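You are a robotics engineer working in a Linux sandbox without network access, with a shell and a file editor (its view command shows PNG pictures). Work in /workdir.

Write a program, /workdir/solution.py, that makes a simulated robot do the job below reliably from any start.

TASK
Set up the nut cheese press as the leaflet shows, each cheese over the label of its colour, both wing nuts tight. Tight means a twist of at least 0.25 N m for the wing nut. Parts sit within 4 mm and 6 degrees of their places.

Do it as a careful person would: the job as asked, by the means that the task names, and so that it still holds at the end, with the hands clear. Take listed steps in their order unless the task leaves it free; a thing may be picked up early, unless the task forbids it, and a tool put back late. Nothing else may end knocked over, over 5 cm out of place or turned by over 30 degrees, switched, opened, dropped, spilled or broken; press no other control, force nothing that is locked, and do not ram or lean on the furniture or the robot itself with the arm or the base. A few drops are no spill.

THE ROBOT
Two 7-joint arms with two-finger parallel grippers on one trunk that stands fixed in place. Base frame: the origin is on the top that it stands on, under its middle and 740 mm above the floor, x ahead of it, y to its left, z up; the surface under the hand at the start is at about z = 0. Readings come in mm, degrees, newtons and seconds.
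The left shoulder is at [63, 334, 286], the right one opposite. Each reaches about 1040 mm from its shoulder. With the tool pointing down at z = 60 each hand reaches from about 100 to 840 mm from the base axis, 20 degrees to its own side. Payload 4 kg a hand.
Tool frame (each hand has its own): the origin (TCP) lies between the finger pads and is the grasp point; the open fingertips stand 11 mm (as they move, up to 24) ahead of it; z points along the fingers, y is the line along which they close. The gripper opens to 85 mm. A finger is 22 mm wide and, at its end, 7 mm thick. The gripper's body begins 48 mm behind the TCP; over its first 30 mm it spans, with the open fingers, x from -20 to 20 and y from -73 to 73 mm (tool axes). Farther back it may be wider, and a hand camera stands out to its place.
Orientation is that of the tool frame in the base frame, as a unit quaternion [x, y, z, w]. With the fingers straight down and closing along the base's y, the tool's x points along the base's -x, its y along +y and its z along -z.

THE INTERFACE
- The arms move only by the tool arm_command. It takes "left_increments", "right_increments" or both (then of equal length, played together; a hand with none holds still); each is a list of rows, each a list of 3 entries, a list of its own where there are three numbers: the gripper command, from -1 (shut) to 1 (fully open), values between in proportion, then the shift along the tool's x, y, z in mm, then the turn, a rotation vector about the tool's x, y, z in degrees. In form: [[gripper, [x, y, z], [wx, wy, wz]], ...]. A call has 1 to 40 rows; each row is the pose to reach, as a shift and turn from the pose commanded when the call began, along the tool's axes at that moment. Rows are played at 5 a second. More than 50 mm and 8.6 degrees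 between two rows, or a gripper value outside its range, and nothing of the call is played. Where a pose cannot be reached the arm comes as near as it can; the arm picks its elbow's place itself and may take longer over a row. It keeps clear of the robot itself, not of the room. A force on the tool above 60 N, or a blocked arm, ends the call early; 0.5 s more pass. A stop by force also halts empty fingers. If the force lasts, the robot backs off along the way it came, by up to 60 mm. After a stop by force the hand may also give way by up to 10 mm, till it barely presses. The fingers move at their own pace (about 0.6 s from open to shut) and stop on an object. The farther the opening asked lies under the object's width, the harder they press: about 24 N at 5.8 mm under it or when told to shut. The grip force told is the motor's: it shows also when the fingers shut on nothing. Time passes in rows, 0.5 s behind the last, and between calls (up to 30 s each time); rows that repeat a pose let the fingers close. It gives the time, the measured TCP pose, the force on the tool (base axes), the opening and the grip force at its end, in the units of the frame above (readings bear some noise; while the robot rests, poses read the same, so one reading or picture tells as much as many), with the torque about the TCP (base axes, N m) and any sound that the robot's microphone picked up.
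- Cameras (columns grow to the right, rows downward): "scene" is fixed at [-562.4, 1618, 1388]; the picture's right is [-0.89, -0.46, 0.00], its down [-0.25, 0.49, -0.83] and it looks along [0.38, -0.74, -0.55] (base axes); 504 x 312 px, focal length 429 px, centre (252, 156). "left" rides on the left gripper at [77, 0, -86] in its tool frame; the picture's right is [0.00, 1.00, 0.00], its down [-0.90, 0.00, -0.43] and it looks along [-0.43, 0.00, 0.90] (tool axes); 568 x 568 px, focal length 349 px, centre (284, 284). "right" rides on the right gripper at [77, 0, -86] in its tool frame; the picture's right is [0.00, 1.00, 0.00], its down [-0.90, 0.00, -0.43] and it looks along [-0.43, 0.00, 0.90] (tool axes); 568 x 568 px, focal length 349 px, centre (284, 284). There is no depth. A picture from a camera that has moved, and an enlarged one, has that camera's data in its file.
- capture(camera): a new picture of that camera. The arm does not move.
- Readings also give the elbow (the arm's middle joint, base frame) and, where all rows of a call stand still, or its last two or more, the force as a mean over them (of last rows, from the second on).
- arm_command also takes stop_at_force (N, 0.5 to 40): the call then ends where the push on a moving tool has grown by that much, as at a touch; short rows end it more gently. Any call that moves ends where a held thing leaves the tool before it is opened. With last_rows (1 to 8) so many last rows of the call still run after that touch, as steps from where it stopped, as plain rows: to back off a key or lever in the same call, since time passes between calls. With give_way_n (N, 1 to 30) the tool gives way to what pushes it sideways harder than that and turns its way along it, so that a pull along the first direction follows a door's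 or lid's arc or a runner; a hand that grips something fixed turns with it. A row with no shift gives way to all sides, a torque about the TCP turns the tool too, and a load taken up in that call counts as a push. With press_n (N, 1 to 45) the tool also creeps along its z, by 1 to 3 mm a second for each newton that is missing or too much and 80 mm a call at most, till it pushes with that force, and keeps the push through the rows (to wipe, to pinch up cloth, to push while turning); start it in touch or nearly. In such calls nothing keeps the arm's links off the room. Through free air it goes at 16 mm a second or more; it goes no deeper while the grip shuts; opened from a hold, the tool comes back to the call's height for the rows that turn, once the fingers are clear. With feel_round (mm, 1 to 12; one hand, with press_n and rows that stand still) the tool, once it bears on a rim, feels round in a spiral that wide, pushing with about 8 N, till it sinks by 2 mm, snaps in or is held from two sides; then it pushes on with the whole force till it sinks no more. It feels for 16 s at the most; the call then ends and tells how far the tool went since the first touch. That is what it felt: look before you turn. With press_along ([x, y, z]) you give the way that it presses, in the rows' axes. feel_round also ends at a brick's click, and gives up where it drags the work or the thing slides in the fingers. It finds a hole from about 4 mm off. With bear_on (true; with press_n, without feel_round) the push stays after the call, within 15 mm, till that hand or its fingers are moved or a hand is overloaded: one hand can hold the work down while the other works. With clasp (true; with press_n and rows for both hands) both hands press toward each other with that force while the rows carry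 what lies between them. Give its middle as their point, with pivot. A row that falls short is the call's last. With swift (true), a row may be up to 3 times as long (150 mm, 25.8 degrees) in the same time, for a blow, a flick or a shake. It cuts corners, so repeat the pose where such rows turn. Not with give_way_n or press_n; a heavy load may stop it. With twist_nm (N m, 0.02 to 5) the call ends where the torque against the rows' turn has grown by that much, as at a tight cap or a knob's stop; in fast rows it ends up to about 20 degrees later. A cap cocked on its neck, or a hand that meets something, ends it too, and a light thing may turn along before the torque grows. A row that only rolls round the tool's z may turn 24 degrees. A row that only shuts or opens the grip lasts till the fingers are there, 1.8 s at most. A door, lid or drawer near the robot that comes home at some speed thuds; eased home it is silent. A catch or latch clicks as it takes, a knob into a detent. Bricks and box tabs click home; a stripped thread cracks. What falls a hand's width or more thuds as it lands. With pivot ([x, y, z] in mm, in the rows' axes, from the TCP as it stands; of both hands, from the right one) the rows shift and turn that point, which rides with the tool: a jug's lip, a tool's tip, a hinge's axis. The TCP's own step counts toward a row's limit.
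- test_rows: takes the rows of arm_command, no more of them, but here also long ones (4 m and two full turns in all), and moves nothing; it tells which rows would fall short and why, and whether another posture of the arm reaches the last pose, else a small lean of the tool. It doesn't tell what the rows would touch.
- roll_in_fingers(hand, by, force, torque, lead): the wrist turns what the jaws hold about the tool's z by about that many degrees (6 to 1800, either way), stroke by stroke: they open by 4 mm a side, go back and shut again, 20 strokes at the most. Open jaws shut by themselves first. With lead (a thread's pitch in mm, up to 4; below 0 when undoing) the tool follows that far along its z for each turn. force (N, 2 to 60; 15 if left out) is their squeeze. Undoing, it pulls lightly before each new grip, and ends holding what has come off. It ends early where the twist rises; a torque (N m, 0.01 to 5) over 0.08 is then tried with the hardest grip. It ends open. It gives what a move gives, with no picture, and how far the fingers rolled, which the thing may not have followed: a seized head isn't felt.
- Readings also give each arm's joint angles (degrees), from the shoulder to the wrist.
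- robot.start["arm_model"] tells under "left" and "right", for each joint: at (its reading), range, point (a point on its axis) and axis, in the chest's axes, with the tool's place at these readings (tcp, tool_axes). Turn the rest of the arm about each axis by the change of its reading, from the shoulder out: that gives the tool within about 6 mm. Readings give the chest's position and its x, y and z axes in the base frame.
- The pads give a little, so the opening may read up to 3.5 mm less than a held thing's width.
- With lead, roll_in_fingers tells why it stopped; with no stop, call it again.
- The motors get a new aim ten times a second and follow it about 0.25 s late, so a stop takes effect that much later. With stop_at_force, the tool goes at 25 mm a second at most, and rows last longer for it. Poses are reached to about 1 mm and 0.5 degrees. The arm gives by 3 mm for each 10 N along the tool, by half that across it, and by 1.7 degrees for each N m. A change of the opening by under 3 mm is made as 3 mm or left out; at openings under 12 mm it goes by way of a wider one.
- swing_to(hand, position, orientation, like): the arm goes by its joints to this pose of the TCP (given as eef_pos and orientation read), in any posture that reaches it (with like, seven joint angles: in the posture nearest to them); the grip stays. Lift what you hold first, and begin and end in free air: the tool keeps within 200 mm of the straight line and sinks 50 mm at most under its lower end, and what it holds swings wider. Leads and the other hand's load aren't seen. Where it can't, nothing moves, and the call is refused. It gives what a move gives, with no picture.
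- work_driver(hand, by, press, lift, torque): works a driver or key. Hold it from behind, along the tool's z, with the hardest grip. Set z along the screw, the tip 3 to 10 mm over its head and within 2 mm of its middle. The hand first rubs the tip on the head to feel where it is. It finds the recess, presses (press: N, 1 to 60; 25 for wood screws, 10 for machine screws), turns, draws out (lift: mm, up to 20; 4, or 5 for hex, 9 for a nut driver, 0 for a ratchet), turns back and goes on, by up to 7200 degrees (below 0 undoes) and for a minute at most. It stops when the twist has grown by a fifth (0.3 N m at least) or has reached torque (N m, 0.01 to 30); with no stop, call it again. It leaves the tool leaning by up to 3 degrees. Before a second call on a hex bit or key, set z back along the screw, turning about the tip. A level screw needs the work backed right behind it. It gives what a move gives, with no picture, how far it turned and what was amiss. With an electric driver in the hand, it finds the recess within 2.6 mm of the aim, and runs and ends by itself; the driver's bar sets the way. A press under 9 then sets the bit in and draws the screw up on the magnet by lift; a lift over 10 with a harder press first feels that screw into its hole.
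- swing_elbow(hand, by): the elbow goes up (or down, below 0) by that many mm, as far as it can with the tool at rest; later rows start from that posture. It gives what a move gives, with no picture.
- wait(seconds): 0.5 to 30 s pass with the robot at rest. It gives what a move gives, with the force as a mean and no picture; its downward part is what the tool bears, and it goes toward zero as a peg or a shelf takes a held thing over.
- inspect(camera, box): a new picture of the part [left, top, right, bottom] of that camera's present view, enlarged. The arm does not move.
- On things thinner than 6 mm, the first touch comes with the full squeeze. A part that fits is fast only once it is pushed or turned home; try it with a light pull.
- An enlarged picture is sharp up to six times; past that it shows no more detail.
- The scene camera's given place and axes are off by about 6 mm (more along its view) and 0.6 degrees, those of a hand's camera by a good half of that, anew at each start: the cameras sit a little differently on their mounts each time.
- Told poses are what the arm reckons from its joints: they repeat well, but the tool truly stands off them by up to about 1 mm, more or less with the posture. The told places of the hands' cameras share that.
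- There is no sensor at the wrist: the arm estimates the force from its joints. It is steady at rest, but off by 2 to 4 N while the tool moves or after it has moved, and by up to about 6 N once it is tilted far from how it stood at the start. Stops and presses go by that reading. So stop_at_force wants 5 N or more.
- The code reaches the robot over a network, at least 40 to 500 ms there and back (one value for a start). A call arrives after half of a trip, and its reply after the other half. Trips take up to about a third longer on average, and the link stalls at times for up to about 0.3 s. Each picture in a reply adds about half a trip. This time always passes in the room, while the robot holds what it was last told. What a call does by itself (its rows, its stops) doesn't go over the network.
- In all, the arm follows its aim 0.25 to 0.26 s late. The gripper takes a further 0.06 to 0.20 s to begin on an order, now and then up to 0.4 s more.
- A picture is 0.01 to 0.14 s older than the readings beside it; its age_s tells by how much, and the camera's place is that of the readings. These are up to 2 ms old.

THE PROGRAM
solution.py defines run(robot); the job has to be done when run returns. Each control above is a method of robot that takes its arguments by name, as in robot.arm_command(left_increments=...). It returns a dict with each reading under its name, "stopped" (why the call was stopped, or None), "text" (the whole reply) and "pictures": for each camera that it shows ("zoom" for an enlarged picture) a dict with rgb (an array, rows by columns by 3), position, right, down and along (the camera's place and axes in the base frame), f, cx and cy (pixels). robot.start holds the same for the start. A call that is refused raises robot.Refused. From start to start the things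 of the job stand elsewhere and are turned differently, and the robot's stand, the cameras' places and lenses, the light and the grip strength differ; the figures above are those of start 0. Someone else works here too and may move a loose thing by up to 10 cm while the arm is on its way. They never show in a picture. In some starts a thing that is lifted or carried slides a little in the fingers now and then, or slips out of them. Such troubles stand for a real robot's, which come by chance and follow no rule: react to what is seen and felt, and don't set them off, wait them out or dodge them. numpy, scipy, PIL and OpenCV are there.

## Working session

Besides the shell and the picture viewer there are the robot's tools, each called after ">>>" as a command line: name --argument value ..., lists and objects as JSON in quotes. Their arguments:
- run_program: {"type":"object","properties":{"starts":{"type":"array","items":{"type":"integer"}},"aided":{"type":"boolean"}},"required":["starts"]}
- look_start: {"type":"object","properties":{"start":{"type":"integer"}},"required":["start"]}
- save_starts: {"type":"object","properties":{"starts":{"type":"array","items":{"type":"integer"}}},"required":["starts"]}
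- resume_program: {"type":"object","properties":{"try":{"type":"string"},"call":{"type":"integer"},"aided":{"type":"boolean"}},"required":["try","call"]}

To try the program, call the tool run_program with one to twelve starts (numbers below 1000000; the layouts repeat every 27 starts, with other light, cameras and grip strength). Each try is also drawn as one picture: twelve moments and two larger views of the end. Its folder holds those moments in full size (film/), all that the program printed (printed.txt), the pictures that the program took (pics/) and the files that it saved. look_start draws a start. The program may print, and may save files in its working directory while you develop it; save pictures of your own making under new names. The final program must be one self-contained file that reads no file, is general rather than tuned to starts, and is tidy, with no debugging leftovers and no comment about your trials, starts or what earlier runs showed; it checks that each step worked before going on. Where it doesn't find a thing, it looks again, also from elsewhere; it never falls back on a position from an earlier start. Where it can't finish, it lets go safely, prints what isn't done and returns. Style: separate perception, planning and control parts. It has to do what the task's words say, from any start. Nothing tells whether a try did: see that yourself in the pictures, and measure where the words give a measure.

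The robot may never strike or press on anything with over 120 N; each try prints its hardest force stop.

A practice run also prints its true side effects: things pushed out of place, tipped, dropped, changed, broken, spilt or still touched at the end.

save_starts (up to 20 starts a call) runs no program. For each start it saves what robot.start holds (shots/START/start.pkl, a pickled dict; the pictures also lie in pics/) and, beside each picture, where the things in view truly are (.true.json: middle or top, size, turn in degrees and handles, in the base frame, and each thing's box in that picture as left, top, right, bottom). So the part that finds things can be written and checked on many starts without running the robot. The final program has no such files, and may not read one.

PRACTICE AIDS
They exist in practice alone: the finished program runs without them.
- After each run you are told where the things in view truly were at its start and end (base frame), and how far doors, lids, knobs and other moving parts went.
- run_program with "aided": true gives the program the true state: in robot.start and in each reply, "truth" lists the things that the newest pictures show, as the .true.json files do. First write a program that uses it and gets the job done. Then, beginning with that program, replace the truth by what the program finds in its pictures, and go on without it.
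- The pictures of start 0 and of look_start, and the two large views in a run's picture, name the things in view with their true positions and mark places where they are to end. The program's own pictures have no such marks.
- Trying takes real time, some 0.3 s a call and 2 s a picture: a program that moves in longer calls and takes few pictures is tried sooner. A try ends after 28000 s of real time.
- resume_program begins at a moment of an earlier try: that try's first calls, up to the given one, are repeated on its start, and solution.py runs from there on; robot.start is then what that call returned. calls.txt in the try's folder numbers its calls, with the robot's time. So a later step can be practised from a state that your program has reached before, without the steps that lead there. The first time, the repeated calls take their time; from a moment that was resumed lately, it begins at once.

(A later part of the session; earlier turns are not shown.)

```bash
cd /workdir; cat dev/src/3_perception.py
```

```text
# ==================================================================================== perception

class Thing:
    """A shape at a pose.  `fit` tells how well pictures bore it out and `tint` in what colour they showed it;
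    `credit` is the fit, counted the less the less there was to see."""

    def __init__(self, name, shape, pose):
        self.name, self.shape, self.pose = name, shape, pose
        self.fit, self.credit, self.tint = 0.0, 0.0, np.zeros(2)

    @property
    def middle(self):
        return apply(self.pose, self.shape.middle)

    def contains(self, points):
        return self.shape.contains(apply(inverse(self.pose), points))


def sample(image, pixels, interpolation=cv2.INTER_LINEAR):
    """The image's values at a two-dimensional array of pixel places; zero outside."""
    return cv2.remap(image, (pixels - 0.5).astype(np.float32), None, interpolation)


class View:
    """A picture from a hand camera.  `mount` is the camera's true pose in the frame of its told pose."""

    def __init__(self, picture, tool, opening, mount):
        self.rgb = picture['rgb'].astype(np.float32)
        self.focal, self.centre = picture['f'], np.array([picture['cx'], picture['cy']])
        self.told = np.eye(4)
        axes = np.column_stack([picture['right'], picture['down'], picture['along']])
        self.told[:3, :3], self.told[:3, 3] = Rotation.from_matrix(axes).as_matrix(), picture['position']
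        self.hand = Thing('hand', hand_shape(round(opening)), tool)
        self.set_mount(mount)
        smooth = cv2.GaussianBlur(self.rgb, (0, 0), 0.7)
        self.slopes = [cv2.Sobel(smooth, -1, dx, 1 - dx, scale=1 / 8) for dx in (1, 0)]
        self.grain = (1.2 + 0.012 * cv2.GaussianBlur(self.rgb.mean(2), (0, 0), 3)) ** 2

    def set_mount(self, mount):
        self.mount, self.camera = mount, self.told @ mount
        self.to_camera, self.eye = inverse(self.camera), self.camera[:3, 3]

    def to_pixels(self, local):
        return self.centre + self.focal * local[..., :2] / np.maximum(local[..., 2:], 1)

    def project(self, points):
        return self.to_pixels(apply(self.to_camera, points))

    def normals(self, points, tangents):
        along = unit(self.project(points + 0.1 * tangents) - self.project(points))
        return np.column_stack([-along[:, 1], along[:, 0]])

    def in_frame(self, points, border=4):
        pixels = self.project(points)
        return np.all((pixels > border) & (pixels < np.array(self.rgb.shape[1::-1]) - border), axis=-1)

    def pixel_size(self, point):
        return np.linalg.norm(point - self.eye) / self.focal

    def clear(self):
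        """A mask of the pixels that the hand does not cover."""
        mask = np.ones(self.rgb.shape[:2], np.float32)
        for solid in self.hand.shape.solids:
            local = apply(self.to_camera @ self.hand.pose, solid.skin(6.0))
            local = local[local[:, 2] > 20]
            if len(local) > 2:
                cv2.fillConvexPoly(mask, cv2.convexHull(self.to_pixels(local).astype(np.int32)), 0)
        return cv2.erode(mask, np.ones((9, 9), np.uint8))

    def tints(self):
        """For each pixel log(red / green) and log(green / blue), with the picture's colour cast taken out."""
        smooth = cv2.GaussianBlur(self.rgb, (0, 0), 1.0)
        tints = -np.diff(np.log(smooth + 6), axis=2)
        plain = (self.clear > 0) & (smooth.min(2) > 30) & (smooth.max(2) < 245) & (np.abs(tints).max(2) < 0.3)
        cast = np.median(tints[plain], axis=0) if plain.any() else 0
        return (tints - cast) * (smooth.min(2, keepdims=True) < 225)

    def nearest_edges(self, pixels, normals, window):
        """Along each normal: the distance to the likeliest edge, and how clear that edge is (0 to 1)."""
        steps = spread(np.ceil(2 * window + 1), 0.5)
        places = pixels[:, None] + steps[:, None] * normals[:, None]
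        gx, gy = (sample(slope, places, cv2.INTER_CUBIC) for slope in self.slopes)
        nx, ny = normals.T[..., None, None]
        across, along = ((gx * nx + gy * ny) ** 2).mean(2), ((gx * ny - gy * nx) ** 2).mean(2)
        clarity = np.maximum(across - 2 * along, 0) / (across + along + sample(self.grain, places) + 1e-3)
        strength = np.sqrt(across)
        peak = (strength >= np.roll(strength, 1, 1)) & (strength > np.roll(strength, -1, 1))
        peak[:, [0, -1]] = False
        best = np.argmax(peak * clarity * np.sqrt(strength) * np.exp(-0.5 * (steps / window) ** 2), axis=1)
        rows, best = np.arange(len(pixels)), np.clip(best, 1, len(steps) - 2)
        before, top, after = (strength[rows, best + k] for k in (-1, 0, 1))
        fraction = np.clip(0.5 * (after - before) / np.maximum(2 * top - before - after, 1e-6), -0.5, 0.5)
        return steps[best] + 0.5 * fraction, (peak * clarity)[rows, best]


RAY_STEPS = np.concatenate([[0.9, 1.6, 2.5, 3.6], np.arange(5, 60, 2.0), np.arange(60, 260, 3.5)])


def unhidden(points, eye, things):
    """Which of the points none of the things hides from the eye."""
    free = np.ones(len(points), bool)
    distance = np.linalg.norm(eye - points, axis=1)
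    steps = np.minimum(RAY_STEPS, distance[:, None] - 45)
    rays = points[:, None] + steps[..., None] * unit(eye - points)[:, None]
    low, high = rays.min((0, 1), initial=np.inf), rays.max((0, 1), initial=-np.inf)
    for thing in things:
        corners = apply(thing.pose, grid(*zip(thing.shape.low, thing.shape.high)))
        if np.all(corners.max(0) > low) and np.all(corners.min(0) < high):
            free[free] = ~thing.contains(rays[free].reshape(-1, 3)).reshape(-1, len(RAY_STEPS)).any(1)
    return free


def visible_edges(thing, view, others):
    """The points and tangents of the thing's edges that the view should show, in the thing's frame."""
    points, tangents = thing.shape.edges(apply(inverse(thing.pose), view.eye))
    world = apply(thing.pose, points)
    seen = view.in_frame(world)
    seen[seen] = unhidden(world[seen], view.eye, [thing, view.hand, *others])
    return points[seen], tangents[seen]


def edge_gaps(thing, view, points, tangents, window):
    """For each edge point: its gap to the picture's edge, that edge's clarity, and how the gap answers
    to a shift and turn of the thing and to a shift and turn of the camera."""
    world = apply(thing.pose, points)
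    pixels, normals = view.project(world), view.normals(world, tangents @ thing.pose[:3, :3].T)
    gap, clarity = view.nearest_edges(pixels, normals, window)
    shift = np.column_stack([((view.project(world + 0.1 * axis) - pixels) * normals).sum(1) / 0.1
                             for axis in np.eye(3)])
    axes = view.camera[:3, :3]
    of_thing = np.hstack([shift, np.radians(np.cross(world - thing.middle, shift))])
    of_camera = -np.hstack([shift @ axes, np.radians(np.cross(world - view.eye, shift)) @ axes])
    return gap, clarity, of_thing, of_camera


TINTS = {'grey': [(0, 0)], 'blue': [(-0.36, -0.35)], 'wood': [(0.24, 0.35)], 'red': [(0.8, 0.05)],
         'cheese': [(-0.13, 0.47), (0.01, 0.13), (0.45, 0.6)]}


def likeness(tints, colour):
    """How near the tints lie to the named colour, from 0 to 1."""
    return np.max([np.exp(-0.5 * ((tints - tint) ** 2).sum(-1) / (0.13 + 0.15 * np.hypot(*tint)) ** 2)
                   for tint in TINTS[colour]], axis=0)


def tints_at(points, views, things):
    """The tints that the views show at those of the points that the things leave in sight."""
    tints = [np.zeros((0, 2))]
    for view in views:
        seen = points[view.in_frame(points) & unhidden(points, view.eye, [view.hand, *things])]
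        if len(seen):
            tints.append(sample(view.tints, view.project(seen)[None])[0])
    return np.vstack(tints)


def evenly(directions, sharpness=2):
    """Weights with which each direction counts the same, however many edge points share it."""
    return 1 / ((directions @ directions.T) ** sharpness).sum(1)


def leeway(shift=0.0, turn=0.0, axes=np.eye(3)):
    """How far a pose may be off: shifts along three axes and turns about them, as a matrix."""
    return block_diag(axes * shift, axes * turn)


def refine(things, views, others, freedom, windows, mount_freedom=leeway()):
    """Move the things, within their freedom, till their edges lie on those in the pictures; set their fits.

    Edges are sought within each of the `windows` (pixels) in turn.  With `mount_freedom` the camera's
    seat on the hand is corrected too.
    """
    scale = block_diag(*[freedom] * len(things), mount_freedom)
    poses, mounts = [thing.pose for thing in things], [view.mount for view in views]
    sights = [(k, view, *visible_edges(thing, view, [other for other in (*things, *others) if other is not thing]))
              for k, thing in enumerate(things) for view in views]
    sights = [sight for sight in sights if len(sight[2]) > 8]
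    for thing in things:
        thing.fit = thing.credit = 0.0
    if not sights:
        return
    owner = np.concatenate([np.full(len(points), k) for k, _, points, _ in sights])
    share = np.concatenate([np.full(len(points), min(1, 60 / len(points))) for _, _, points, _ in sights])
    state = np.zeros(len(scale))
    for window in windows:
        found = [edge_gaps(things[k], view, points, tangents, window) for k, view, points, tangents in sights]
        gap, clarity, of_thing, of_camera = map(np.concatenate, zip(*found))
        slope = np.hstack([of_thing * (owner == k)[:, None] for k in range(len(things))] + [of_camera]) @ scale
        step = np.zeros(len(scale))
        for _ in range(4):
            weight = share * clarity / (1 + ((gap - slope @ step) / (0.6 * window)) ** 2)
            normal = slope.T @ (slope * weight[:, None]) + np.eye(len(scale))
            step = np.linalg.solve(normal, slope.T @ (weight * gap) - state)
        state += step
        *moves, seat = (scale @ state).reshape(-1, 2, 3)
        for thing, pose, move in zip(things, poses, moves):
            thing.pose = nudged(pose, *move, thing.shape.middle)
        for view, mount in zip(views, mounts):
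            view.set_mount(mount @ rigid(*seat))
    agreement = clarity * np.exp(-0.5 * ((gap - slope @ step) / 1.2) ** 2)
    for k in np.unique(owner):
        thing, own = things[k], owner == k
        tints = tints_at(apply(thing.pose, thing.shape.paint), views, [*things, *others])
        colour = min(1, 0.3 + 1.4 * likeness(tints, thing.shape.colour).mean()) if len(tints) else 1
        thing.tint = np.median(tints, axis=0) if len(tints) else thing.tint
        thing.fit = colour * agreement[own].mean()
        thing.credit = thing.fit
        if thing.shape is NUT:      # seen from above its wings match any straight rim
            thing.credit = colour * np.average(agreement[own], weights=evenly(unit(of_thing[own, :3]), 8))
        thing.credit *= min(1, 0.4 + 0.6 * own.sum() / len(thing.shape.edges(1000 * UP)[0]))


GOOD_FIT = 0.42


def fitted(thing, views, others, freedom, guesses=None):
    """A copy of the thing, refined from its pose and, unless that fits well, from other guesses.

    A guess is a shift and a turn; left out, they are the steps to the bounds of the freedom.
    """
    if guesses is None:
        guesses = [sign * step for step in freedom.T if step.any() for sign in (1, -1)]
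    window = max(3, 2 / min(view.pixel_size(thing.middle) for view in views))
    best = None
    for step in [np.zeros(6), *guesses]:
        trial = Thing(thing.name, thing.shape, nudged(thing.pose, *np.reshape(step, (2, 3)), thing.shape.middle))
        refine([trial], views, others, freedom, np.geomspace(window, 1.5, 4))
        refine([trial], views, others, freedom / 3, (1.2, 1))
        if best is None or trial.fit > best.fit + 0.02:
            best = trial
        if best.fit > 0.7 and thing.shape is not BAR:
            break
    return best


def as_held(part, view, others):
    """The part as the picture shows it between the fingers.

    It may have slid down or swung; failing that it may have rolled or, if it is the pan, slid along its length.
    """
    def guess(along, roll, swing, slide):
        turn = axes @ (roll, swing, 0)
        middle = apply(rigid(pad, turn), part.middle - pad + along * part.pose[:3, 0] - slide * UP)
        return (*middle - part.middle, *turn)

    axes, pad = view.hand.pose[:3, :3], apply(view.hand.pose, 19 * UP)
    sideways, twist = {BAR: (0.5, 0.5), NUT: (0.15, 3)}.get(part.shape, (0.15, 0))
    swings, slides = (0, 7, -7, 14, -14), (0, 3.5, 7, 10.5, 14)
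    rare = grid(spread(45, 5), [0], [0], slides[:3]) if part.shape is PAN else grid([0], swings[1:], swings, slides)
    for loose, ways in enumerate((grid([0], [0], swings, slides), rare)):
        freedom = leeway((0.8, sideways + loose, 1.5), (2 * loose, 1, twist), axes)
        seen = fitted(part, [view], others, freedom, list(itertools.starmap(guess, ways)))
        if seen.fit > (0.57 if part.shape is PAN else GOOD_FIT):
            break
    if part.shape is BAR:       # the pads keep it square, whatever slight twist the picture shows
        twist = wrapped(bearing(seen.pose[:3, 0] @ axes), 180)
        seen.pose = nudged(seen.pose, 0, -twist * axes[:, 2], apply(inverse(seen.pose), view.eye))
    return seen
```

```bash
cd /workdir; cat dev/src/4_search.py
```

```text
def overhead(views, xs, ys, height, colour):
    """The views laid on a level plane and summed up, as four maps: the two parts of the edge normal
    at twice its angle, the likeness to the colour, and how many views show the spot."""
    plane = grid(xs, ys, [height]).reshape(len(xs), len(ys), 3)
    maps = np.zeros((4, len(xs), len(ys)), np.float32)
    for view in views:
        pixels = view.project(plane)
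        blur = max(0.6, 0.5 * (xs[1] - xs[0]) * view.focal / (view.eye[2] - height))
        rgb = sample(cv2.GaussianBlur(view.rgb, (0, 0), blur), pixels)
        gx, gy = (cv2.Sobel(rgb, -1, 1 - dy, dy, scale=1 / 8) for dy in (1, 0))
        xx, xy, yy = (np.einsum('ijk,ijk->ij', a, b) / 3 for a, b in ((gx, gx), (gx, gy), (gy, gy)))
        norm = xx + yy + (2 + 0.025 * rgb[..., 1]) ** 2
        shown = cv2.erode(sample(view.clear, pixels), np.ones((3, 3), np.uint8))
        maps += shown * np.array([(xx - yy) / norm, 2 * xy / norm, likeness(sample(view.tints, pixels), colour),
                                  np.ones_like(norm)])
    return maps


def thinned(points, count):
    return points[np.unique(np.linspace(0, len(points) - 1, count).astype(int))]


def search(shape, views, area, rests):
    """Yield likely poses of the shape in one of the `rests` over the area (a pair of corners), the best first."""
    cell = np.clip(shape.radius / 20, 1.25, 4)
    rim = int(np.linalg.norm(shape.skin, axis=1).max() / cell) + 2
    xs, ys = (np.arange(low - rim * cell, high + rim * cell, cell) for low, high in np.transpose(area))
    maps = functools.lru_cache(None)(lambda level: overhead(views, xs, ys, level * 2 * cell, shape.colour))

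    def maps_at(point):
        i, j = rim + np.round(point[:2] / cell).astype(int)
        return maps(round(point[2] / 2 / cell))[:, i:i + len(xs) - 2 * rim, j:j + len(ys) - 2 * rim]

    def score(pose, edges):
        flat = unit(edges[:, 3:] @ pose[:2, :3].T)
        weights = evenly(flat)
        match, cover = 0, 0.4 * float(weights.sum())
        for point, (x, y), weight in zip(apply(pose, edges[:, :3]), flat.tolist(), weights.tolist()):
            cos, sin, _, shown = maps_at(point)
            match, cover = match + weight * (y * y - x * x) * cos - weight * 2 * x * y * sin, cover + weight * shown
        alike, shown = sum(maps_at(point)[2:] for point in apply(pose, thinned(shape.paint, 10)))
        return match / cover * (0.15 + alike / (shown + 2))

    poses, best, which = [], 0, 0
    for rest in rests:
        above = rest[:3, 3] + 1000 * UP
        points, tangents = shape.edges(apply(inverse(rest), above))
        seen = unhidden(apply(rest, points), above, [Thing('', shape, rest)]) & (np.abs(tangents @ rest[2, :3]) < 0.9)
        edges = thinned(np.hstack([points, tangents])[seen], 48)
        period = shape.symmetry if abs(rest[2, 2]) > 0.9 else 360
        for yaw in np.arange(0, period or 1, np.degrees(1.5 * cell / shape.radius)):
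            poses.append(rigid(turn=yaw * UP) @ rest)
            scores = score(poses[-1], edges)
            best, which = np.maximum(best, scores), np.where(scores > best, len(poses) - 1, which)
    while best.max() > 0.08:
        i, j = np.unravel_index(np.argmax(best), best.shape)
        log('   peak', best[i, j], xs[rim + i], ys[rim + j])  #DEV
        yield shifted(poses[which[i, j]], (xs[rim + i], ys[rim + j], 0))
        cv2.circle(best, (int(j), int(i)), int(14 / cell), 0, -1)


def candidates(name, shape, views, area, rests, others, count):
    """The likeliest things of the shape that lie on the free counter, clear of the others."""
    guesses = (Thing(name, shape, pose) for pose in search(shape, views, area, rests))
    return itertools.islice((guess for guess in guesses
                             if on_counter(guess) and not any(overlap(guess, other) for other in others)), count)


def tipped(thing):
    return lean_of(thing.pose) > 35


def slant_of(thing):
    """By how much the thing leans from the nearest way in which it can rest."""
    return min((lean_of(thing.pose) - lean_of(rest) for rest in thing.shape.rests), key=abs)


def freedom_of(thing):
    """How far a thing that was seen before may be off, as it rests on its support."""
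    shows_turn = thing.shape.symmetry or 20 < lean_of(thing.pose) < 160
    turn = 25 if thing.shape is NUT else 250 / thing.shape.radius
    return leeway((2.5, 2.5, 0), (0, 0, turn if shows_turn else 0))


def settled(guess, views, others, freedom, guesses=None):
    """The guess fitted again and again, as long as its fit grows."""
    best = fitted(guess, views, others, freedom, guesses)
    for _ in range(2):
        if 0.25 < best.fit < 0.6:
            best = max(best, fitted(best, views, others, freedom), key=lambda thing: thing.fit)
    return best


def overlap(thing, other):
    """Whether the two would take up the same room."""
    first, second = sorted((thing, other), key=lambda t: t.shape.radius)
    skin = first.shape.skin[::5]
    local = apply(inverse(second.pose) @ first.pose, np.vstack([skin, (skin + first.shape.middle) / 2]))
    inside = np.all((local > second.shape.low + 3) & (local < second.shape.high - 3), axis=1)
    if second.shape is SLAB:
        inside &= local[:, 2] < 16
    elif not second.shape.symmetry:
        inside &= np.hypot(*local[:, :2].T) < second.shape.radius - 3
    return inside.mean() > 0.1


def same(thing, other):
    """Whether the thing is only the other seen again: in the same place, or a cheese of the same colour."""
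    alike = thing.shape is other.shape is CHEESE and np.linalg.norm(thing.tint - other.tint) < 0.18
    return alike or overlap(thing, other)


def calibrate(views, shapes, area):
    """The camera's true seat on the hand, from views of a tray with three things of each of the shapes."""
    on_tray = [rigid(TRAY_FLOOR * UP)]
    things = [thing for shape in shapes for thing in candidates('', shape, views, area, on_tray, [], 3)]
    refine(things, views, [], leeway((3, 3, 0)), (7, 5, 4, 3, 2, 1.5), leeway((1.5, 1.5, 4), 0.3))
    things = [thing for thing in things if thing.fit > 0.3]
    refine(things, views, [], leeway((1, 1, 0)), (2, 1.5, 1, 1), leeway((0.7, 0.7, 2), 0.15))
    log('mount', views[0].mount[:3, 3], turn_of(views[0].mount), [round(t.fit, 2) for t in things])  #DEV
    return views[0].mount


def read_labels(slab, views, others):
    """The tints of the three labels on the slab's side, in the order of SLOTS; None if they don't show."""
    for side in (-1, 1):
        patches = [apply(slab.pose, grid(slot + np.array([-19, -17, 17, 19]), [52 * side], (9, 12, 15)))
                   for slot in SLOTS]
        tints = [tints_at(patch, views, [slab, *others]) for patch in patches]
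        if min(map(len, tints)) >= 6:
            tints = np.array([np.median(tint, axis=0) for tint in tints])
            if np.ptp(tints, axis=0).max() > 0.25:
                return tints
    return None


def matched(cheeses, labels):
    """The cheeses in the order of the labels that are nearest to their tints."""
    _, order = linear_sum_assignment([[((label - cheese.tint) ** 2).sum() for cheese in cheeses] for label in labels])
    return [cheeses[k] for k in order]


class Terrain:
    """A map of the heights of the things on the counter and of what stands behind and beside them."""
    CELL, CORNER, SIZE = 1.5, np.array([0.0, -780.0]), (540, 1000)

    def __init__(self, things):
        x, y = np.indices(self.SIZE) * self.CELL + self.CORNER[:, None, None]
        leaflet = np.clip((x - 528) * np.tan(np.radians(60)), 0, 280) * ((y > -262) & (y < 200))
        jars = 150 * (np.hypot(x - 665, np.maximum(y + 490, 0)) < 63)
        kitchen_roll, cloth, wall = 240 * (np.hypot(x - 660, y - 370) < 70), 40 * (y < -565), 300 * (x > 720)
        self.heights = np.max([leaflet, jars, kitchen_roll, cloth, wall], axis=0).astype(np.float32)
        for thing in things:
            points = apply(thing.pose, thing.shape.fine_skin)
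            np.maximum.at(self.heights, self.cells(points), points[:, 2])
        self.widened = {}

    def cells(self, points):
        return tuple(np.clip((points[:, :2] - self.CORNER) / self.CELL + 0.5, 0, np.array(self.SIZE) - 1).astype(int).T)

    def rise(self, points, margin):
        """How far the points would have to rise to clear all that stands within `margin` of them."""
        if margin not in self.widened:
            size = 2 * round(margin / self.CELL) + 1
            self.widened[margin] = cv2.dilate(self.heights, cv2.getStructuringElement(cv2.MORPH_ELLIPSE, (size, size)))
        return (self.widened[margin][self.cells(points)] - points[:, 2]).max()


ROOM = Terrain([])


def on_counter(thing):
    """Whether the thing is on the free counter; the leaflet behind it bears drawings of all the parts."""
    return ROOM.rise(np.array([thing.middle * (1, 1, 0)]), 0) < 12


class Scene:
    """What is known of the things on the counter.  `press` lists the slab and the parts that sit on it."""

    def __init__(self):
        self.fixtures, self.things, self.press = [], [], []

    def all(self, shape):
        return [thing for thing in self.things if thing.shape is shape]

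    def besides(self, *things):
        return [other for other in self.things if other not in things]

    def neighbours(self, part):
        """The loose things that stand close enough to the part to hinder the fingers, the nearest first."""
        skin = cKDTree(apply(part.pose, part.shape.skin)[:, :2])
        gaps = {other: skin.query(apply(other.pose, other.shape.skin)[:, :2])[0].min()
                for other in self.besides(part, *self.press)}
        return sorted((other for other in gaps if gaps[other] < 45), key=gaps.get)

    def terrain(self, *without):
        return Terrain(self.fixtures + self.besides(*without))

    def floor_at(self, point):
        on_tray = any(thing.shape is TRAY and thing.contains([[*point[:2], 2]])[0] for thing in self.fixtures)
        return TRAY_FLOOR if on_tray else 0.0

    def add_tray(self, views, area, with_rails):
        for tray in candidates('tray', TRAY, views, area, [np.eye(4)], [], 1):
            tray = settled(tray, views, [], freedom_of(tray))
            log('tray', tray.fit, tray.pose[:3, 3], bearing(tray.pose[:3, 0]))  #DEV
            self.fixtures.append(tray)
            if with_rails:
                facing_away = rigid(tray.pose[:3, 3], wrapped(bearing(tray.pose[:3, 0]), 180) * UP)
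                self.fixtures.append(Thing('rails', RAILS, facing_away))

    def find(self, name, shape, count, views, area, others):
        """Up to `count` things of the shape that stand upright in the area, clear of the others."""
        heights = (4, 12, 20) if shape is BAR else (0,) if shape is SLAB else (TRAY_FLOOR,)
        found = []
        for guess in candidates(name, shape, views, area, [rigid(z * UP) for z in heights], others, count + 5):
            if sum(thing.credit > 0.58 for thing in found) == count:
                break
            if shape is BAR:
                trial = settled(guess, views, others, leeway((4, 4, 4), (18, 4, 2), guess.pose[:3, :3]))
            else:
                guess.pose[2, 3] = self.floor_at(guess.middle)
                trial = settled(guess, views, others, freedom_of(guess))
            log('find', name, trial.fit, trial.pose[:3, 3], turn_of(trial.pose), trial.credit)  #DEV
            rivals = [thing for thing in found if overlap(trial, thing)]
            if trial.credit > max([GOOD_FIT] + [rival.credit for rival in rivals]):
                found = [thing for thing in found if thing not in rivals] + [trial]
        return sorted(found, key=lambda thing: -thing.credit)[:count]

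    def at_rest(self, guess, views, others):
        """The guess fitted as it lies flat on what is under it or, if that fits better, askew.

        It has to fit far better askew if there is nothing for it to lean on.
        """
        terrain, shape = Terrain(self.fixtures + others), guess.shape

        def rise(pose, margin=0):
            return terrain.rise(apply(pose, shape.skin), margin)

        def laid_flat(thing):
            pose = nudged(thing.pose, 0, unit(righting(thing.pose)) * slant_of(thing), shape.middle)
            thing = Thing(thing.name, shape, shifted(pose, rise(pose) * UP))
            return fitted(thing, views, others, freedom_of(thing))

        slants = [(0, 0, -sink, *axis) for axis in ring(18, 0, 6) for sink in (0, 8)]
        askew = settled(guess, views, others, leeway(3, 9), slants)
        flat = max(map(laid_flat, (guess, askew)), key=lambda thing: thing.credit)
        propped = askew.middle[2] + rise(askew.pose) < flat.middle[2] + rise(flat.pose, 4.5) + 1
        supported = -5 < rise(askew.pose) < 12 or askew.credit > 0.6
        log('fallen', guess.name, guess.middle, askew.credit, askew.middle, lean_of(askew.pose), supported, 'flat', flat.credit, flat.middle, propped)  #DEV
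        return askew if supported and askew.credit > flat.credit + (0.04 if propped else 0.15) else flat

    def find_fallen(self, name, shape, views, area, others):
        """A list of the one thing of the shape, if any, that lies in the area: upright, askew or tipped over,
        on the counter or on other things."""
        doubles = [other for other in others if other.shape is shape or {other.shape, shape} == {CHEESE, PLUNGER}]
        tops = {round(apply(part.pose, part.shape.height * UP)[2]) for part in self.press[1:]}
        found = []
        for levels, rest in itertools.product(([2], [12, 23, 32, *tops]), shape.rests):
            guesses = list(candidates(name, shape, views, area, [shifted(rest, z * UP) for z in levels], doubles, 36))
            guesses[2:] = sorted(guesses[2:], key=lambda guess: -fitted(guess, views, others, leeway(3, 9), []).credit)
            for guess in guesses[:4]:
                trial = self.at_rest(guess, views, others)
                if trial.credit > GOOD_FIT and not any(same(trial, double) for double in doubles):
                    found.append(trial)
            if any(thing.credit > 0.65 for thing in found):
                break
        return sorted(found, key=lambda thing: thing.credit)[-1:]

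    def discover(self, name, shape, count, views, area, thorough):
        """Add things of the shape till there are `count`; tell whether there are."""
        if len(self.all(shape)) < count:
            self.things += self.find(name, shape, count - len(self.all(shape)), views, area, self.things)
        for _ in range(thorough * (count - len(self.all(shape)))):
            self.things += self.find_fallen(name, shape, views, area, self.things)
        return len(self.all(shape)) == count

    def move(self, thing, pose):
        """Set a thing's pose; the press moves as a whole, but does not turn with a nut."""
        motion = rigid((pose - thing.pose)[:3, 3]) if thing.shape is NUT else pose @ inverse(thing.pose)
        for other in self.press * (thing in self.press):
            other.pose = motion @ other.pose
        thing.pose = pose

    def follow(self, thing, views, trust=0):
        """Correct the pose of a thing that is about where it was, unless it seems off by less than `trust`;
        tell whether it is there.  One that was leaning may have settled since."""
        if abs(slant_of(thing)) > 4:
            seen = self.at_rest(thing, views, self.besides(thing))
        else:
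            seen = fitted(thing, views, self.besides(thing), freedom_of(thing))
        log('follow', thing.name, seen.fit, seen.pose[:3, 3], seen.pose[:3, 3] - thing.pose[:3, 3], truth_gap(seen), bearing(seen.pose[:3, 0]))  #DEV
        if seen.fit > GOOD_FIT and np.linalg.norm(seen.middle - thing.middle) >= trust:
            self.move(thing, seen.pose)
        return seen.fit > GOOD_FIT

    def follow_rod(self, view):
        """Correct the place of the nearer rod, with the other kept on its line; tell whether the view shows it."""
        slab = self.press[0]
        place = min(RODS, key=lambda x: np.linalg.norm(apply(slab.pose, (x, 0, 0)) - view.eye))
        rod = Thing('rod', ROD, slab.pose @ rigid((place, 0, 0)))
        seen = fitted(rod, [view], self.besides(slab), leeway((1.5, 1.5, 0)))
        log('rod', seen.fit, (seen.pose - rod.pose)[:3, 3], seen.pose[:3, 3])  #DEV
        if seen.fit > 0.35:
            along, across, _ = apply(inverse(rod.pose), seen.pose[:3, 3])
            turn = np.degrees(across / (2 * place))
            self.move(slab, nudged(slab.pose, along * slab.pose[:3, 0], turn * UP, (-place, 0, 0)))
        return seen.fit > 0.35

    def in_plain_view(self, thing, pose, view, share):
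        """Whether the view would show the thing at this pose from above, with that share of its edges."""
        ghost = Thing(thing.name, thing.shape, pose)
        shown = len(visible_edges(ghost, view, self.besides(thing))[0]) / len(thing.shape.edges(1000 * UP)[0])
        return shown > share and unit(view.eye - ghost.middle)[2] > 0.5

    def strays(self, view):
        """The loose things that the view should show plainly, but doesn't."""
        strays = []
        for thing in self.besides(*self.press):
            others, ghost = self.besides(thing), Thing(thing.name, thing.shape, thing.pose)
            large = thing.shape.radius > 20 * view.pixel_size(thing.middle)
            if large and self.in_plain_view(thing, thing.pose, view, 0.4):
                refine([ghost], [view], others, freedom_of(thing), (4, 2.5, 1.5, 1))
                if ghost.fit < 0.3 and fitted(thing, [view], others, freedom_of(thing)).fit < 0.3:
                    strays.append(thing)
                    log('stray', thing.name, ghost.fit, truth_gap(thing))  #DEV
        return strays

    def seek(self, thing, views, area):
        """Find a thing anew in the area; tell whether it is there."""
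        if thing in self.press:
            found = self.find(thing.name, thing.shape, 1, views, area, self.besides(*self.press))
        else:
            found = self.find_fallen(thing.name, thing.shape, views, area, self.besides(thing))
        for seen in found:
            log('sought', thing.name, seen.fit, seen.middle, lean_of(seen.pose), truth_gap(seen))  #DEV
            turned_round = thing.shape.symmetry and seen.pose[:3, 0] @ thing.pose[:3, 0] < 0
            self.move(thing, seen.pose @ rigid(turn=180 * bool(turned_round) * UP))
        return bool(found)

    def sits(self, part, pose, views):
        """Whether the views show the part at this pose."""
        views = [view for view in views if self.in_plain_view(part, pose, view, 0.28)]
        if not views:
            return False
        seen = fitted(Thing(part.name, part.shape, pose), views, self.besides(part), leeway(1.5, (1.5, 1.5, 1)))
        off = (seen.pose - pose)[:3, 3]
        log('check', part.name, seen.fit, off, lean_of(seen.pose), truth_gap(seen))  #DEV
        return seen.fit > 0.5 and np.hypot(*off[:2]) < 3.5 and abs(off[2]) < 2.8 and lean_of(seen.pose) < 5
```

```bash
cd /workdir; cat /tmp/h3.py; echo ------; cat /tmp/h7.py; echo -----; cat dev/src/5_planning.py
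```

```text
import sys; sys.path.insert(0,'/workdir/dev')
from tools import *
D=pickle.load(open('/tmp/cheese.pkl','rb'))
def kind(x):
    return ['herb','plain','paprika'][int(np.argmin([np.linalg.norm(x['tint']-t) for t in TINTS['cheese']]))]
def mk(x,pre=None):
    p=dict(x['pic']); p['rgb']=cv2.imdecode(p['rgb'],1)
    if pre: p['rgb']=pre(p['rgb'])
    return View(p,x['tool'],x['w'],x['mount'])
def others(x): return [Thing(n,getattr(press,s),p) for n,s,p in x['others']]
if __name__=='__main__':
    ims=[]
    sel=[x for x in D if x['run'][:3]=='037'][:12]+[x for x in D if x['run']=='013_start36' and x['n']==108]+[x for x in D if x['run']=='025_start22' and x['n']==169]+[x for x in D if x['run']=='037_start107' and x['n'] in(106,)]
    for x in sel:
        v=mk(x); t=Thing('c',CHEESE,x['pose']); s=as_held(t,v,others(x)); im=draw(v,[s],crop=(t.middle,30),size=360); cv2.putText(im,'%s %d %.2f'%(x['run'][4:],x['n'],s.fit),(5,20),0,.6,(255,255,0),2); ims.append(im)
    cv2.imwrite('/tmp/m.png',np.vstack([np.hstack(ims[k:k+5]) for k in range(0,15,5)])[...,::-1])
------
import sys; sys.path.insert(0,'/workdir/dev')
from tools import *
for d in sorted(glob.glob('/workdir/runs/*/states.pkl')):
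    name=d.split('/')[-2]; log=open(d[:-10]+'log.txt').read().split('\n')
    hits=[(int(l.split()[0][1:]),l,p) for p,l in zip(log,log[1:]) if ' follow ' in l and ' fallen ' in p and p.split()[0]==l.split()[0]]
    if not hits: continue
    r=Run(name)
    for n,l,p in hits:
        try: sc=r.scene(n); v=r.view(n)
        except Exception as e: print(name,n,'skip',repr(e)[:40]); continue
        m=np.array(re.search(r'\[([^\]]*)\]',p)[1].split(),float); t=min(sc.things,key=lambda t:np.linalg.norm(t.middle-m))
        if np.linalg.norm(t.middle-m)>1: print(name,n,'no thing'); continue
        if not t.pose.any(): continue
        oth=sc.besides(t); old=sc.at_rest(t,[v],oth); new=fitted(t,[v],oth,leeway((1.5,1.5,.7),3),[])
        key={'cheese':'nut cheese','drip pan':'pan'}.get(t.name,t.name); tr=[x for x in v.truth or [] if key in x['name']]
        tr=min(tr,key=lambda x:np.linalg.norm(t.middle-x['centre'])) if tr else None
        if tr and np.linalg.norm(t.middle-tr['centre'])>30: tr=None
        f=lambda s:'%.2f/%.2f L%3.0f %s'%(s.fit,s.credit,lean_of(s.pose),(s.middle-(tr['centre'] if tr else t.middle)).round(1))
        print(name,n,t.name[:7],'true',tr and tr['tilt'],'| was',f(t),'| old',f(old),'| stay',f(new))
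-----


# ====================================================================================== planning

SHOULDERS = {'left': np.array([60.0, 330.0, 286.0]), 'right': np.array([60.0, -330.0, 286.0])}
UPPER_ARM, FOREARM, WRIST = 420.0, 314.0, 309.5
DOWNWARD = rigid(turn=(0, 180, 0))
CLEARANCE = 17.0
MARGINS = (1.5, 4.5, 7.5, 13.5)

# How a part is held: its width there; the openings to come down with, to let go with and to ask for when squeezing;
# and, best first, the heights of the fingertips on it and the tool's offsets along it, pitches, rolls and depths.
# `aside` moves the hold off the part's axis and `spin` turns it round that; `ease` is the lean from which the part
# still falls upright.
Grip = collections.namedtuple(
    'Grip', 'width approach release squeeze tips offsets pitches rolls depths aside spin ease',
    defaults=[(0,), (0,), (0,), (0,), 0, 0, 0])
PITCHES = (0, 6, -6, 12, -12, 18)
GRIPS = {
    PAN: Grip(76, 85, 85, 69, (5.5, 10), (0, 12, -12), PITCHES[:3]),
    PLATE: Grip(44.6, 56, 50, 40, (8.6,)),
    MOULD: Grip(53, 66, 60, 48, (20, 28), pitches=PITCHES),
    CHEESE: Grip(43.5, 58, 50, 40.3, (7.5, 12), pitches=PITCHES),
    PLUNGER: Grip(22, 36, 32, 17.5, (15.5, 20.5), pitches=PITCHES),
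    BAR: Grip(32, 50, 44, 0, (2.5, 7), (-34, -24, 0)),      # off its middle, so that the camera sees a hole
    SPRING: Grip(16.4, 30, 26, 12.5, (6, 14), pitches=PITCHES[:5]),
    NUT: Grip(17.6, 34, 52, 0, (2.2,)),
}
# A part with little room round it is taken in any way that does for moving it to a free place.
STEEP, ASKEW = (0, 12, -12, 24, -24, 36, -36), (0, 12, -12)
CRAMPED_GRIPS = {
    PAN: [Grip(76, 85, 85, 69, (5.5, 10, 13), (0, 20, -20, 40, -40), ASKEW),
          Grip(4, 14, 14, 0, (9.5,), (0, 20, -20, 40, -40), ASKEW, (-5,), aside=36)],       # by a wall
    PLATE: [Grip(44.6, 52, 50, 40, (8.6,), (0, 8, -8), ASKEW),
            Grip(54, 62, 62, 49, (2, 4), (0, 8, -8), ASKEW, ASKEW)],       # by its rim
    MOULD: [Grip(53, 62, 62, 48, (20, 30, 40), (0, 8, -8), STEEP, ASKEW)],
    CHEESE: [Grip(43.5, 52, 52, 40.3, (7.5, 12, 17), (0, 8, -8), STEEP, ASKEW)],
    PLUNGER: [Grip(22, 30, 30, 17.5, (15.5, 24, 32), (0, 7, -7), STEEP, ASKEW)],
    BAR: [Grip(32, 41, 41, 0, (2.5, 7, 10), (0, 30, -30, 55, -55), STEEP[:5], ASKEW)],
    SPRING: [Grip(16.4, 25, 25, 12.5, (6, 14, 22), (0, 7, -7), STEEP, ASKEW)],
    NUT: [Grip(17.6, 26, 26, 0, (2.2, 6), (0, 6, -6), STEEP[:5], ASKEW),
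          Grip(5, 18, 18, 0, (13,), (12, -12), STEEP[:5])],      # by a wing
}
# One that has tipped over is taken across its widest place and at a slant, so that the wrist can stand it up.
SLANTS = tuple(sign * pitch for pitch in range(45, 136, 9) for sign in (1, -1))
TIPPED_GRIPS = {
    PLATE: Grip(54, 66, 66, 49, (-6,), pitches=SLANTS, depths=(6, 2), ease=60),
    MOULD: Grip(53, 68, 66, 48, (14,), pitches=SLANTS, depths=(6,), ease=33),
    CHEESE: Grip(43.5, 58, 56, 40.3, (3,), pitches=SLANTS, depths=(6,), ease=42),
    PLUNGER: Grip(45, 60, 58, 40, (-4,), pitches=SLANTS, depths=(5,), ease=42),
    SPRING: Grip(16.4, 32, 26, 12.5, (5,), pitches=SLANTS, depths=(5, 2, -1), ease=15),
    NUT: Grip(41.5, 54, 54, 36, (7,), pitches=SLANTS, depths=(8, 6, 4, 1), spin=90, ease=30),
}
# One that lies alongside something is taken by its ends.
END_GRIPS = {
    MOULD: Grip(47.5, 60, 58, 43, (24,), (0, 8, -8), rolls=(90,), depths=(5, 1)),
    CHEESE: Grip(24, 38, 36, 21, (12,), (0, 8, -8), rolls=(90,), depths=(5, 1)),
    PLUNGER: Grip(39.6, 52, 50, 35, (20,), (0, 8, -8), rolls=(90,), depths=(5, 1)),
    SPRING: Grip(29, 41, 39, 26, (14.7,), (0, 5, -5, 9, -9), rolls=(90,), depths=(5, 1, -3)),
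    NUT: Grip(17.2, 32, 32, 13, (8.6,), (0, 4, -4), rolls=(90,), depths=(6, 3)),
}


def hand_pose(stance):
    """The tool's pose for a stance: x, y, z, yaw, and the lean as a turn about x and y."""
    return rigid(stance[:3], (*stance[4:], 0)) @ rigid(turn=stance[3] * UP) @ DOWNWARD


def wrist_from_shoulder(pose, side):
    return pose[:3, 3] - WRIST * pose[:3, 2] - SHOULDERS[side]


def stance_of(pose, side):
    """The stance for a pose, its yaw counted within the one turn that the last joint can make."""
    lean = unit(np.cross(pose[:3, 2], UP)) * (180 - lean_of(pose))
    yaw = bearing((rigid(turn=-lean) @ pose @ DOWNWARD)[:3, 0])
    azimuth = bearing(wrist_from_shoulder(pose, side))
    return np.array([*pose[:3, 3], azimuth + (yaw - azimuth) % 360, *lean[:2]])


def wrist_turn(pose, side):
    """The tool's yaw as the last joint sees it, from 0 to 360."""
    return stance_of(pose, side)[3] - bearing(wrist_from_shoulder(pose, side))


def within_reach(pose, side, spare=0):
    """Whether the arm reaches the pose clear of the other, with its elbow up and in front, its wrist bent
    downward (else it may flip over), and the wrist's joints well within range."""
    wrist = wrist_from_shoulder(pose, side)
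    distance = np.linalg.norm(wrist)
    if not 260 + spare < distance < 715 - spare or abs(wrist[1]) > 570:
        return False
    elevation = (np.arcsin(wrist[2] / distance)
                 + np.arccos((UPPER_ARM ** 2 + distance ** 2 - FOREARM ** 2) / (2 * UPPER_ARM * distance)))
    elbow = UPPER_ARM * np.array([*np.cos(elevation) * unit(wrist[:2]), np.sin(elevation)])
    forearm = unit(wrist - elbow)
    bend = np.cross(unit(np.cross(UP, wrist)), forearm) @ pose[:3, 2]
    x, y, z = forearm @ pose[:3, :3]
    return (np.degrees(elevation) < 92 - spare and bend > 0.19 and np.degrees(np.arccos(z)) < 114 - spare
            and max(abs(bearing((x, y))), abs(wrist_turn(pose, side) - 180)) < 165 - 2 * spare)


def swivel_of(elbow, pose, side):
    """The angle by which the elbow stands out of the upright plane through shoulder and wrist."""
    axis = unit(wrist_from_shoulder(pose, side))
    across = unit(np.cross(UP, axis))
    elbow = elbow - SHOULDERS[side]
    return bearing((elbow @ np.cross(axis, across), elbow @ across))


@functools.lru_cache(maxsize=None)
def hand_points(opening):
    """The points of the hand's skin that can meet something from above."""
    points = hand_shape(opening).skin
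    points = points[np.argsort(-points[:, 2])]
    _, lowest = np.unique(np.round(points / (3, 3, 12)), axis=0, return_index=True)
    return points[lowest]


def crowding(terrain, points):
    """A cost for coming straight down to the points: it grows as they near things, and is endless at a touch."""
    if terrain.rise(points, MARGINS[0]) > 0.5:
        return np.inf
    return sum(weight * np.clip(terrain.rise(points, margin), 0, 25)
               for margin, weight in zip(MARGINS[1:], (1.5, 0.6, 0.2)))


def holds(grip):
    """The ways to hold a part, as poses of the tool in the part's frame, each with its cost."""
    choices = grid(grip.tips, grip.offsets, grip.pitches, grip.rolls, grip.depths)
    costs = np.abs(np.abs(choices) - np.abs(choices[0])) @ (0.5, 0.5, 0.15, 1, 2)
    for (tips, offset, pitch, roll, depth), cost in zip(choices, costs):
        place = rigid((offset, grip.aside, tips + 11 * np.sin(np.radians(abs(pitch)))), (roll, pitch, 0))
        yield rigid(turn=grip.spin * UP) @ place @ DOWNWARD @ rigid((depth - fingertip(grip.width)) * UP), cost


def options(terrain, side, pose, hold, openings, spin):
    """The tool poses that give this hold on a part at this pose, at each step of `spin` round its axis,
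    as (cost, yaw, tool pose)."""
    points = np.vstack([hand_points(round(opening)) for opening in openings])
    tools = [pose @ rigid(turn=turn * UP) @ hold for turn in np.arange(0, 360, spin)]
    found = [(crowding(terrain, apply(tool, points)) + 0.1 * (180 - lean_of(tool)), stance_of(tool, side)[3], tool)
             for tool in tools
             if lean_of(tool) > 115 and within_reach(tool, side, 6) and within_reach(shifted(tool, 70 * UP), side, 6)]
    return [option for option in found if option[0] < np.inf]


def release_options(terrain, side, shape, grip, destination, hold):
    """As `options`, for letting go; it counts against a pose if the hand can come to it only from high above."""
    def climb(tool):
        points = apply(tool, hand_points(round(grip.width))) + 20 * UP
        return min(max(0, *(terrain.rise(points + (way * x, 0, 0), 4.5) for x in (20, 40, 60))) for way in (1, -1))

    if shape is NUT and destination[2, 3] > BAR_SEAT:
        terrain = ROOM
    if grip.ease:
        lean = rigid(turn=unit(np.cross(UP, hold[:3, 2])) * np.clip(160 - lean_of(hold), 0, grip.ease))
        hold = shifted(lean, -apply(lean, shape.skin)[:, 2].min() * UP) @ hold
    spin = 15 if grip.ease else shape.symmetry or 15
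    return [(cost + 0.15 * climb(tool), yaw, tool)
            for cost, yaw, tool in options(terrain, side, destination, hold, (grip.width, grip.release), spin)]


def plan_grasp(terrain, side, part, grip, destinations, yaw):
    """The tool pose at which to take the part so that it can be let go at one of the destinations, or None."""
    best, spin = (np.inf, None), 15 if tipped(part) else part.shape.symmetry or 15
    for hold, effort in sorted(holds(grip), key=lambda option: option[1]):
        if effort >= best[0]:
            break
        grasps = options(terrain, side, part.pose, hold, (grip.width, grip.approach), spin)
        releases = (release_options(terrain, side, part.shape, grip, destination, hold) for destination in destinations)
        for release_cost, release_yaw, _ in grasps and next(filter(None, releases), []):
            for cost, grasp_yaw, tool in grasps:
                total = effort + cost + release_cost + 0.02 * (abs(grasp_yaw - yaw) + abs(release_yaw - grasp_yaw))
                if total < best[0]:
                    best = total, tool
    log('grasp', part.name, best[0], best[1] is not None and stance_of(best[1], side))  #DEV
    return best[1]


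def plan_release(terrain, side, shape, grip, destination, hold, yaw):
    """The tool pose at which to let go of a part that is held in this way; None if there is none."""
    return min(release_options(terrain, side, shape, grip, destination, hold),
               key=lambda option: option[0] + 0.02 * abs(option[1] - yaw), default=[None])[-1]


def free_spots(terrain, part, apart=35):
    """Some upright poses for the part on level places with room round them, the roomy and near ones first."""
    detour = {50: 0, 30: 100, 13.5: 1000}       # by room round the part: how much farther it is worth going for more
    choices = sorted(itertools.product(detour, grid(np.arange(198, 500, 12), np.arange(-500, 420, 12))),
                     key=lambda choice: detour[choice[0]] + np.linalg.norm(choice[1] - part.middle[:2]))
    outline, spots = apply(rigid(turn=90 * UP), part.shape.skin) * (1, 1, 0), []
    for margin, place in choices:
        points = outline + (*place, 0)
        floor = terrain.heights[terrain.cells(points)].min()
        if (len(spots) < 10 and floor <= TRAY_FLOOR and terrain.rise(points, margin) < floor + 0.5
                and all(np.linalg.norm(place - spot[:2, 3]) > apart for spot in spots)):
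            spots.append(rigid((*place, floor), 90 * UP))
    return spots


def makeshifts(scene, side, part):
    """Yield ways to move a part to a free place, the best first: its pose, a grip, and the poses to leave it in.

    One that has tipped over is stood up, on either end if they are alike.  Where the wrist cannot do that,
    it is first laid down in a direction in which it can.
    """
    shape, pose, terrain = part.shape, part.pose, scene.terrain(part)
    spots = free_spots(scene.terrain(), part, 70 if tipped(part) else 35)
    if not tipped(part):
        for grip in (GRIPS[shape], *CRAMPED_GRIPS[shape]):
            yield pose, grip, spots
    elif shape in TIPPED_GRIPS:
        grip = TIPPED_GRIPS[shape]
        if shape in (MOULD, CHEESE, SPRING):
            yield pose @ rigid(2 * shape.middle, (180, 0, 0)), grip, spots
        yield pose, grip, spots
        lies = [spot @ rigid(turn=yaw * UP) @ shape.rests[1] for spot in spots for yaw in range(0, 360, 30)]
        handy = (lie for lie in lies if plan_grasp(terrain, side, Thing('', shape, lie), grip, spots, 180) is not None)
        handy = list(itertools.islice(handy, 15))
        yield pose, grip._replace(ease=0), handy
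        if shape in END_GRIPS:
            yield pose, END_GRIPS[shape], handy + lies


def between(corners, shift, turn, ease=0):
    """Stances along the corners, at most `shift` and `turn` apart; with `ease` closer at the bends and ends."""
    corners = np.array(corners)
    steps = np.diff(corners, axis=0)
    turn /= 1 + np.abs(corners[:, 4:]).max() / 200
    lengths = np.maximum(np.linalg.norm(steps[:, :3], axis=1) / shift, np.linalg.norm(steps[:, 3:], axis=1) / turn)
    bends = np.linalg.norm(np.diff(np.pad(unit(steps[:, :3]), ((1, 1), (0, 0))), axis=0), axis=1)
    marks = np.concatenate([[0], np.cumsum(lengths + ease * (bends[:-1] + bends[1:]) / 2)])
    places = np.linspace(0, marks[-1], max(1, int(np.ceil(marks[-1]))) + 1)[1:]
    return np.column_stack([np.interp(places, marks, values) for values in corners.T])


def clear_heights(terrain, stances, points, lowest, narrows):
    """Heights at which the points pass over the terrain at each of the stances, with one hump at the most.

    The margin at the sides shrinks toward both ends, over as many stances as `narrows` says.
    """
    index = np.arange(len(stances))
    margins = np.array(MARGINS)[np.digitize(np.minimum(index, index[::-1]), (1, 2, narrows))]
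    heights = [stance[2] + CLEARANCE + terrain.rise(apply(hand_pose(stance), points), margin)
               for stance, margin in zip(stances, margins)]
    heights = np.maximum(heights, lowest)
    heights[[0, -1]] = np.maximum(heights, stances[:, 2])[[0, -1]]
    heights = (heights - 25 * np.maximum(np.abs(index - index[:, None]) - 1, 0)).max(1)
    return np.minimum(np.maximum.accumulate(heights), np.maximum.accumulate(heights[::-1])[::-1])


def detours(first, last):
    """Corners of ways from one stance to another: the straight one, and those by a lane nearer or farther out,
    on which the hand has done its turning when it leaves the lane."""
    yield np.array([first, last])
    if np.linalg.norm((last - first)[:2]) > 100:
        for x, *parts in grid(np.arange(200, 490, 40), (0, 0.25, 0.5), (0.55, 0.8, 1)):
            plan = np.array([first[:2], *[(x, first[1] + part * (last - first)[1]) for part in parts], last[:2]])
            done = np.concatenate([[0], np.cumsum(np.linalg.norm(np.diff(plan, axis=0), axis=1))])
            yield np.hstack([plan, first[2:] + np.outer(np.minimum(done / done[2], 1), (last - first)[2:])])


def plan_route(terrain, side, start, goal, points, loaded):
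    """Tool poses from start to goal, round or over what is in the way.  A load is kept low, in case it should fall.

    `points` are those of the hand and its load, in the tool frame.
    """
    first, last = stance_of(start, side), stance_of(goal, side)
    lowest = (min if loaded else max)(first[2], last[2])
    least, route, pace = np.inf, [], 45
    ways = list(detours(first, last)) if np.linalg.norm((last - first)[[0, 1, 3, 4, 5]]) > 5 else []
    for narrows, risk, step in ((3, 0, 45), (9, 100, 28))[:1 + loaded]:
        for corners in ways:
            cost = risk + np.linalg.norm(np.diff(corners[:, :2], axis=0), axis=1).sum()
            if cost + 20 > least:
                continue
            stances = np.vstack([first, between(corners * (1, 1, 0, 1, 1, 1), 12, 5)])
            stances[1:, 2], stances[-1, 2] = lowest, last[2]
            stances[:, 2] = clear_heights(terrain, stances, points, lowest, narrows)
            cost += 2 * (stances[:, 2].max() - lowest) + 0.2 * loaded * (stances[:, 2] - lowest).sum()
            if cost + 20 < least:
                cost += 300 * sum(not within_reach(hand_pose(stance), side) for stance in stances[::2])
            if cost + 20 < least:
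                least, route, pace = cost, stances, step
    path = [first]
    for stance in (*route, last):
        if np.abs(stance - path[-1]).max() > 0.1 or (stance is last and len(path) == 1):
            path += list(between([path[-1], stance], 15, 8))
    return [hand_pose(stance) for stance in between(path, pace, 8, ease=0.7)]


def viewpoints(terrain, side, point, height, yaw):
    """Two tool poses from which the camera looks down on the point from different sides."""
    poses = [hand_pose([*point[:2] - 25 * np.array([np.cos(np.radians(turn)), np.sin(np.radians(turn))]),
                        height, turn, 0, lean])
             for lean in (0, 12, -12) for turn in range(0, 360, 30)]
    poses = [shifted(pose, max(0, 20 + terrain.rise(apply(pose, hand_points(85)), 13.5)) * UP) for pose in poses]
    poses = [pose for pose in poses if within_reach(pose, side, 3)]
    chosen = []
    for away in (0, 120)[:len(poses)]:
        chosen.append(min(poses, key=lambda pose: abs(abs(stance_of(pose, side)[3] - yaw) - away)
                          - 2 * lean_of(pose) + pose[2, 3]))
        yaw = stance_of(chosen[-1], side)[3]
    return chosen
```

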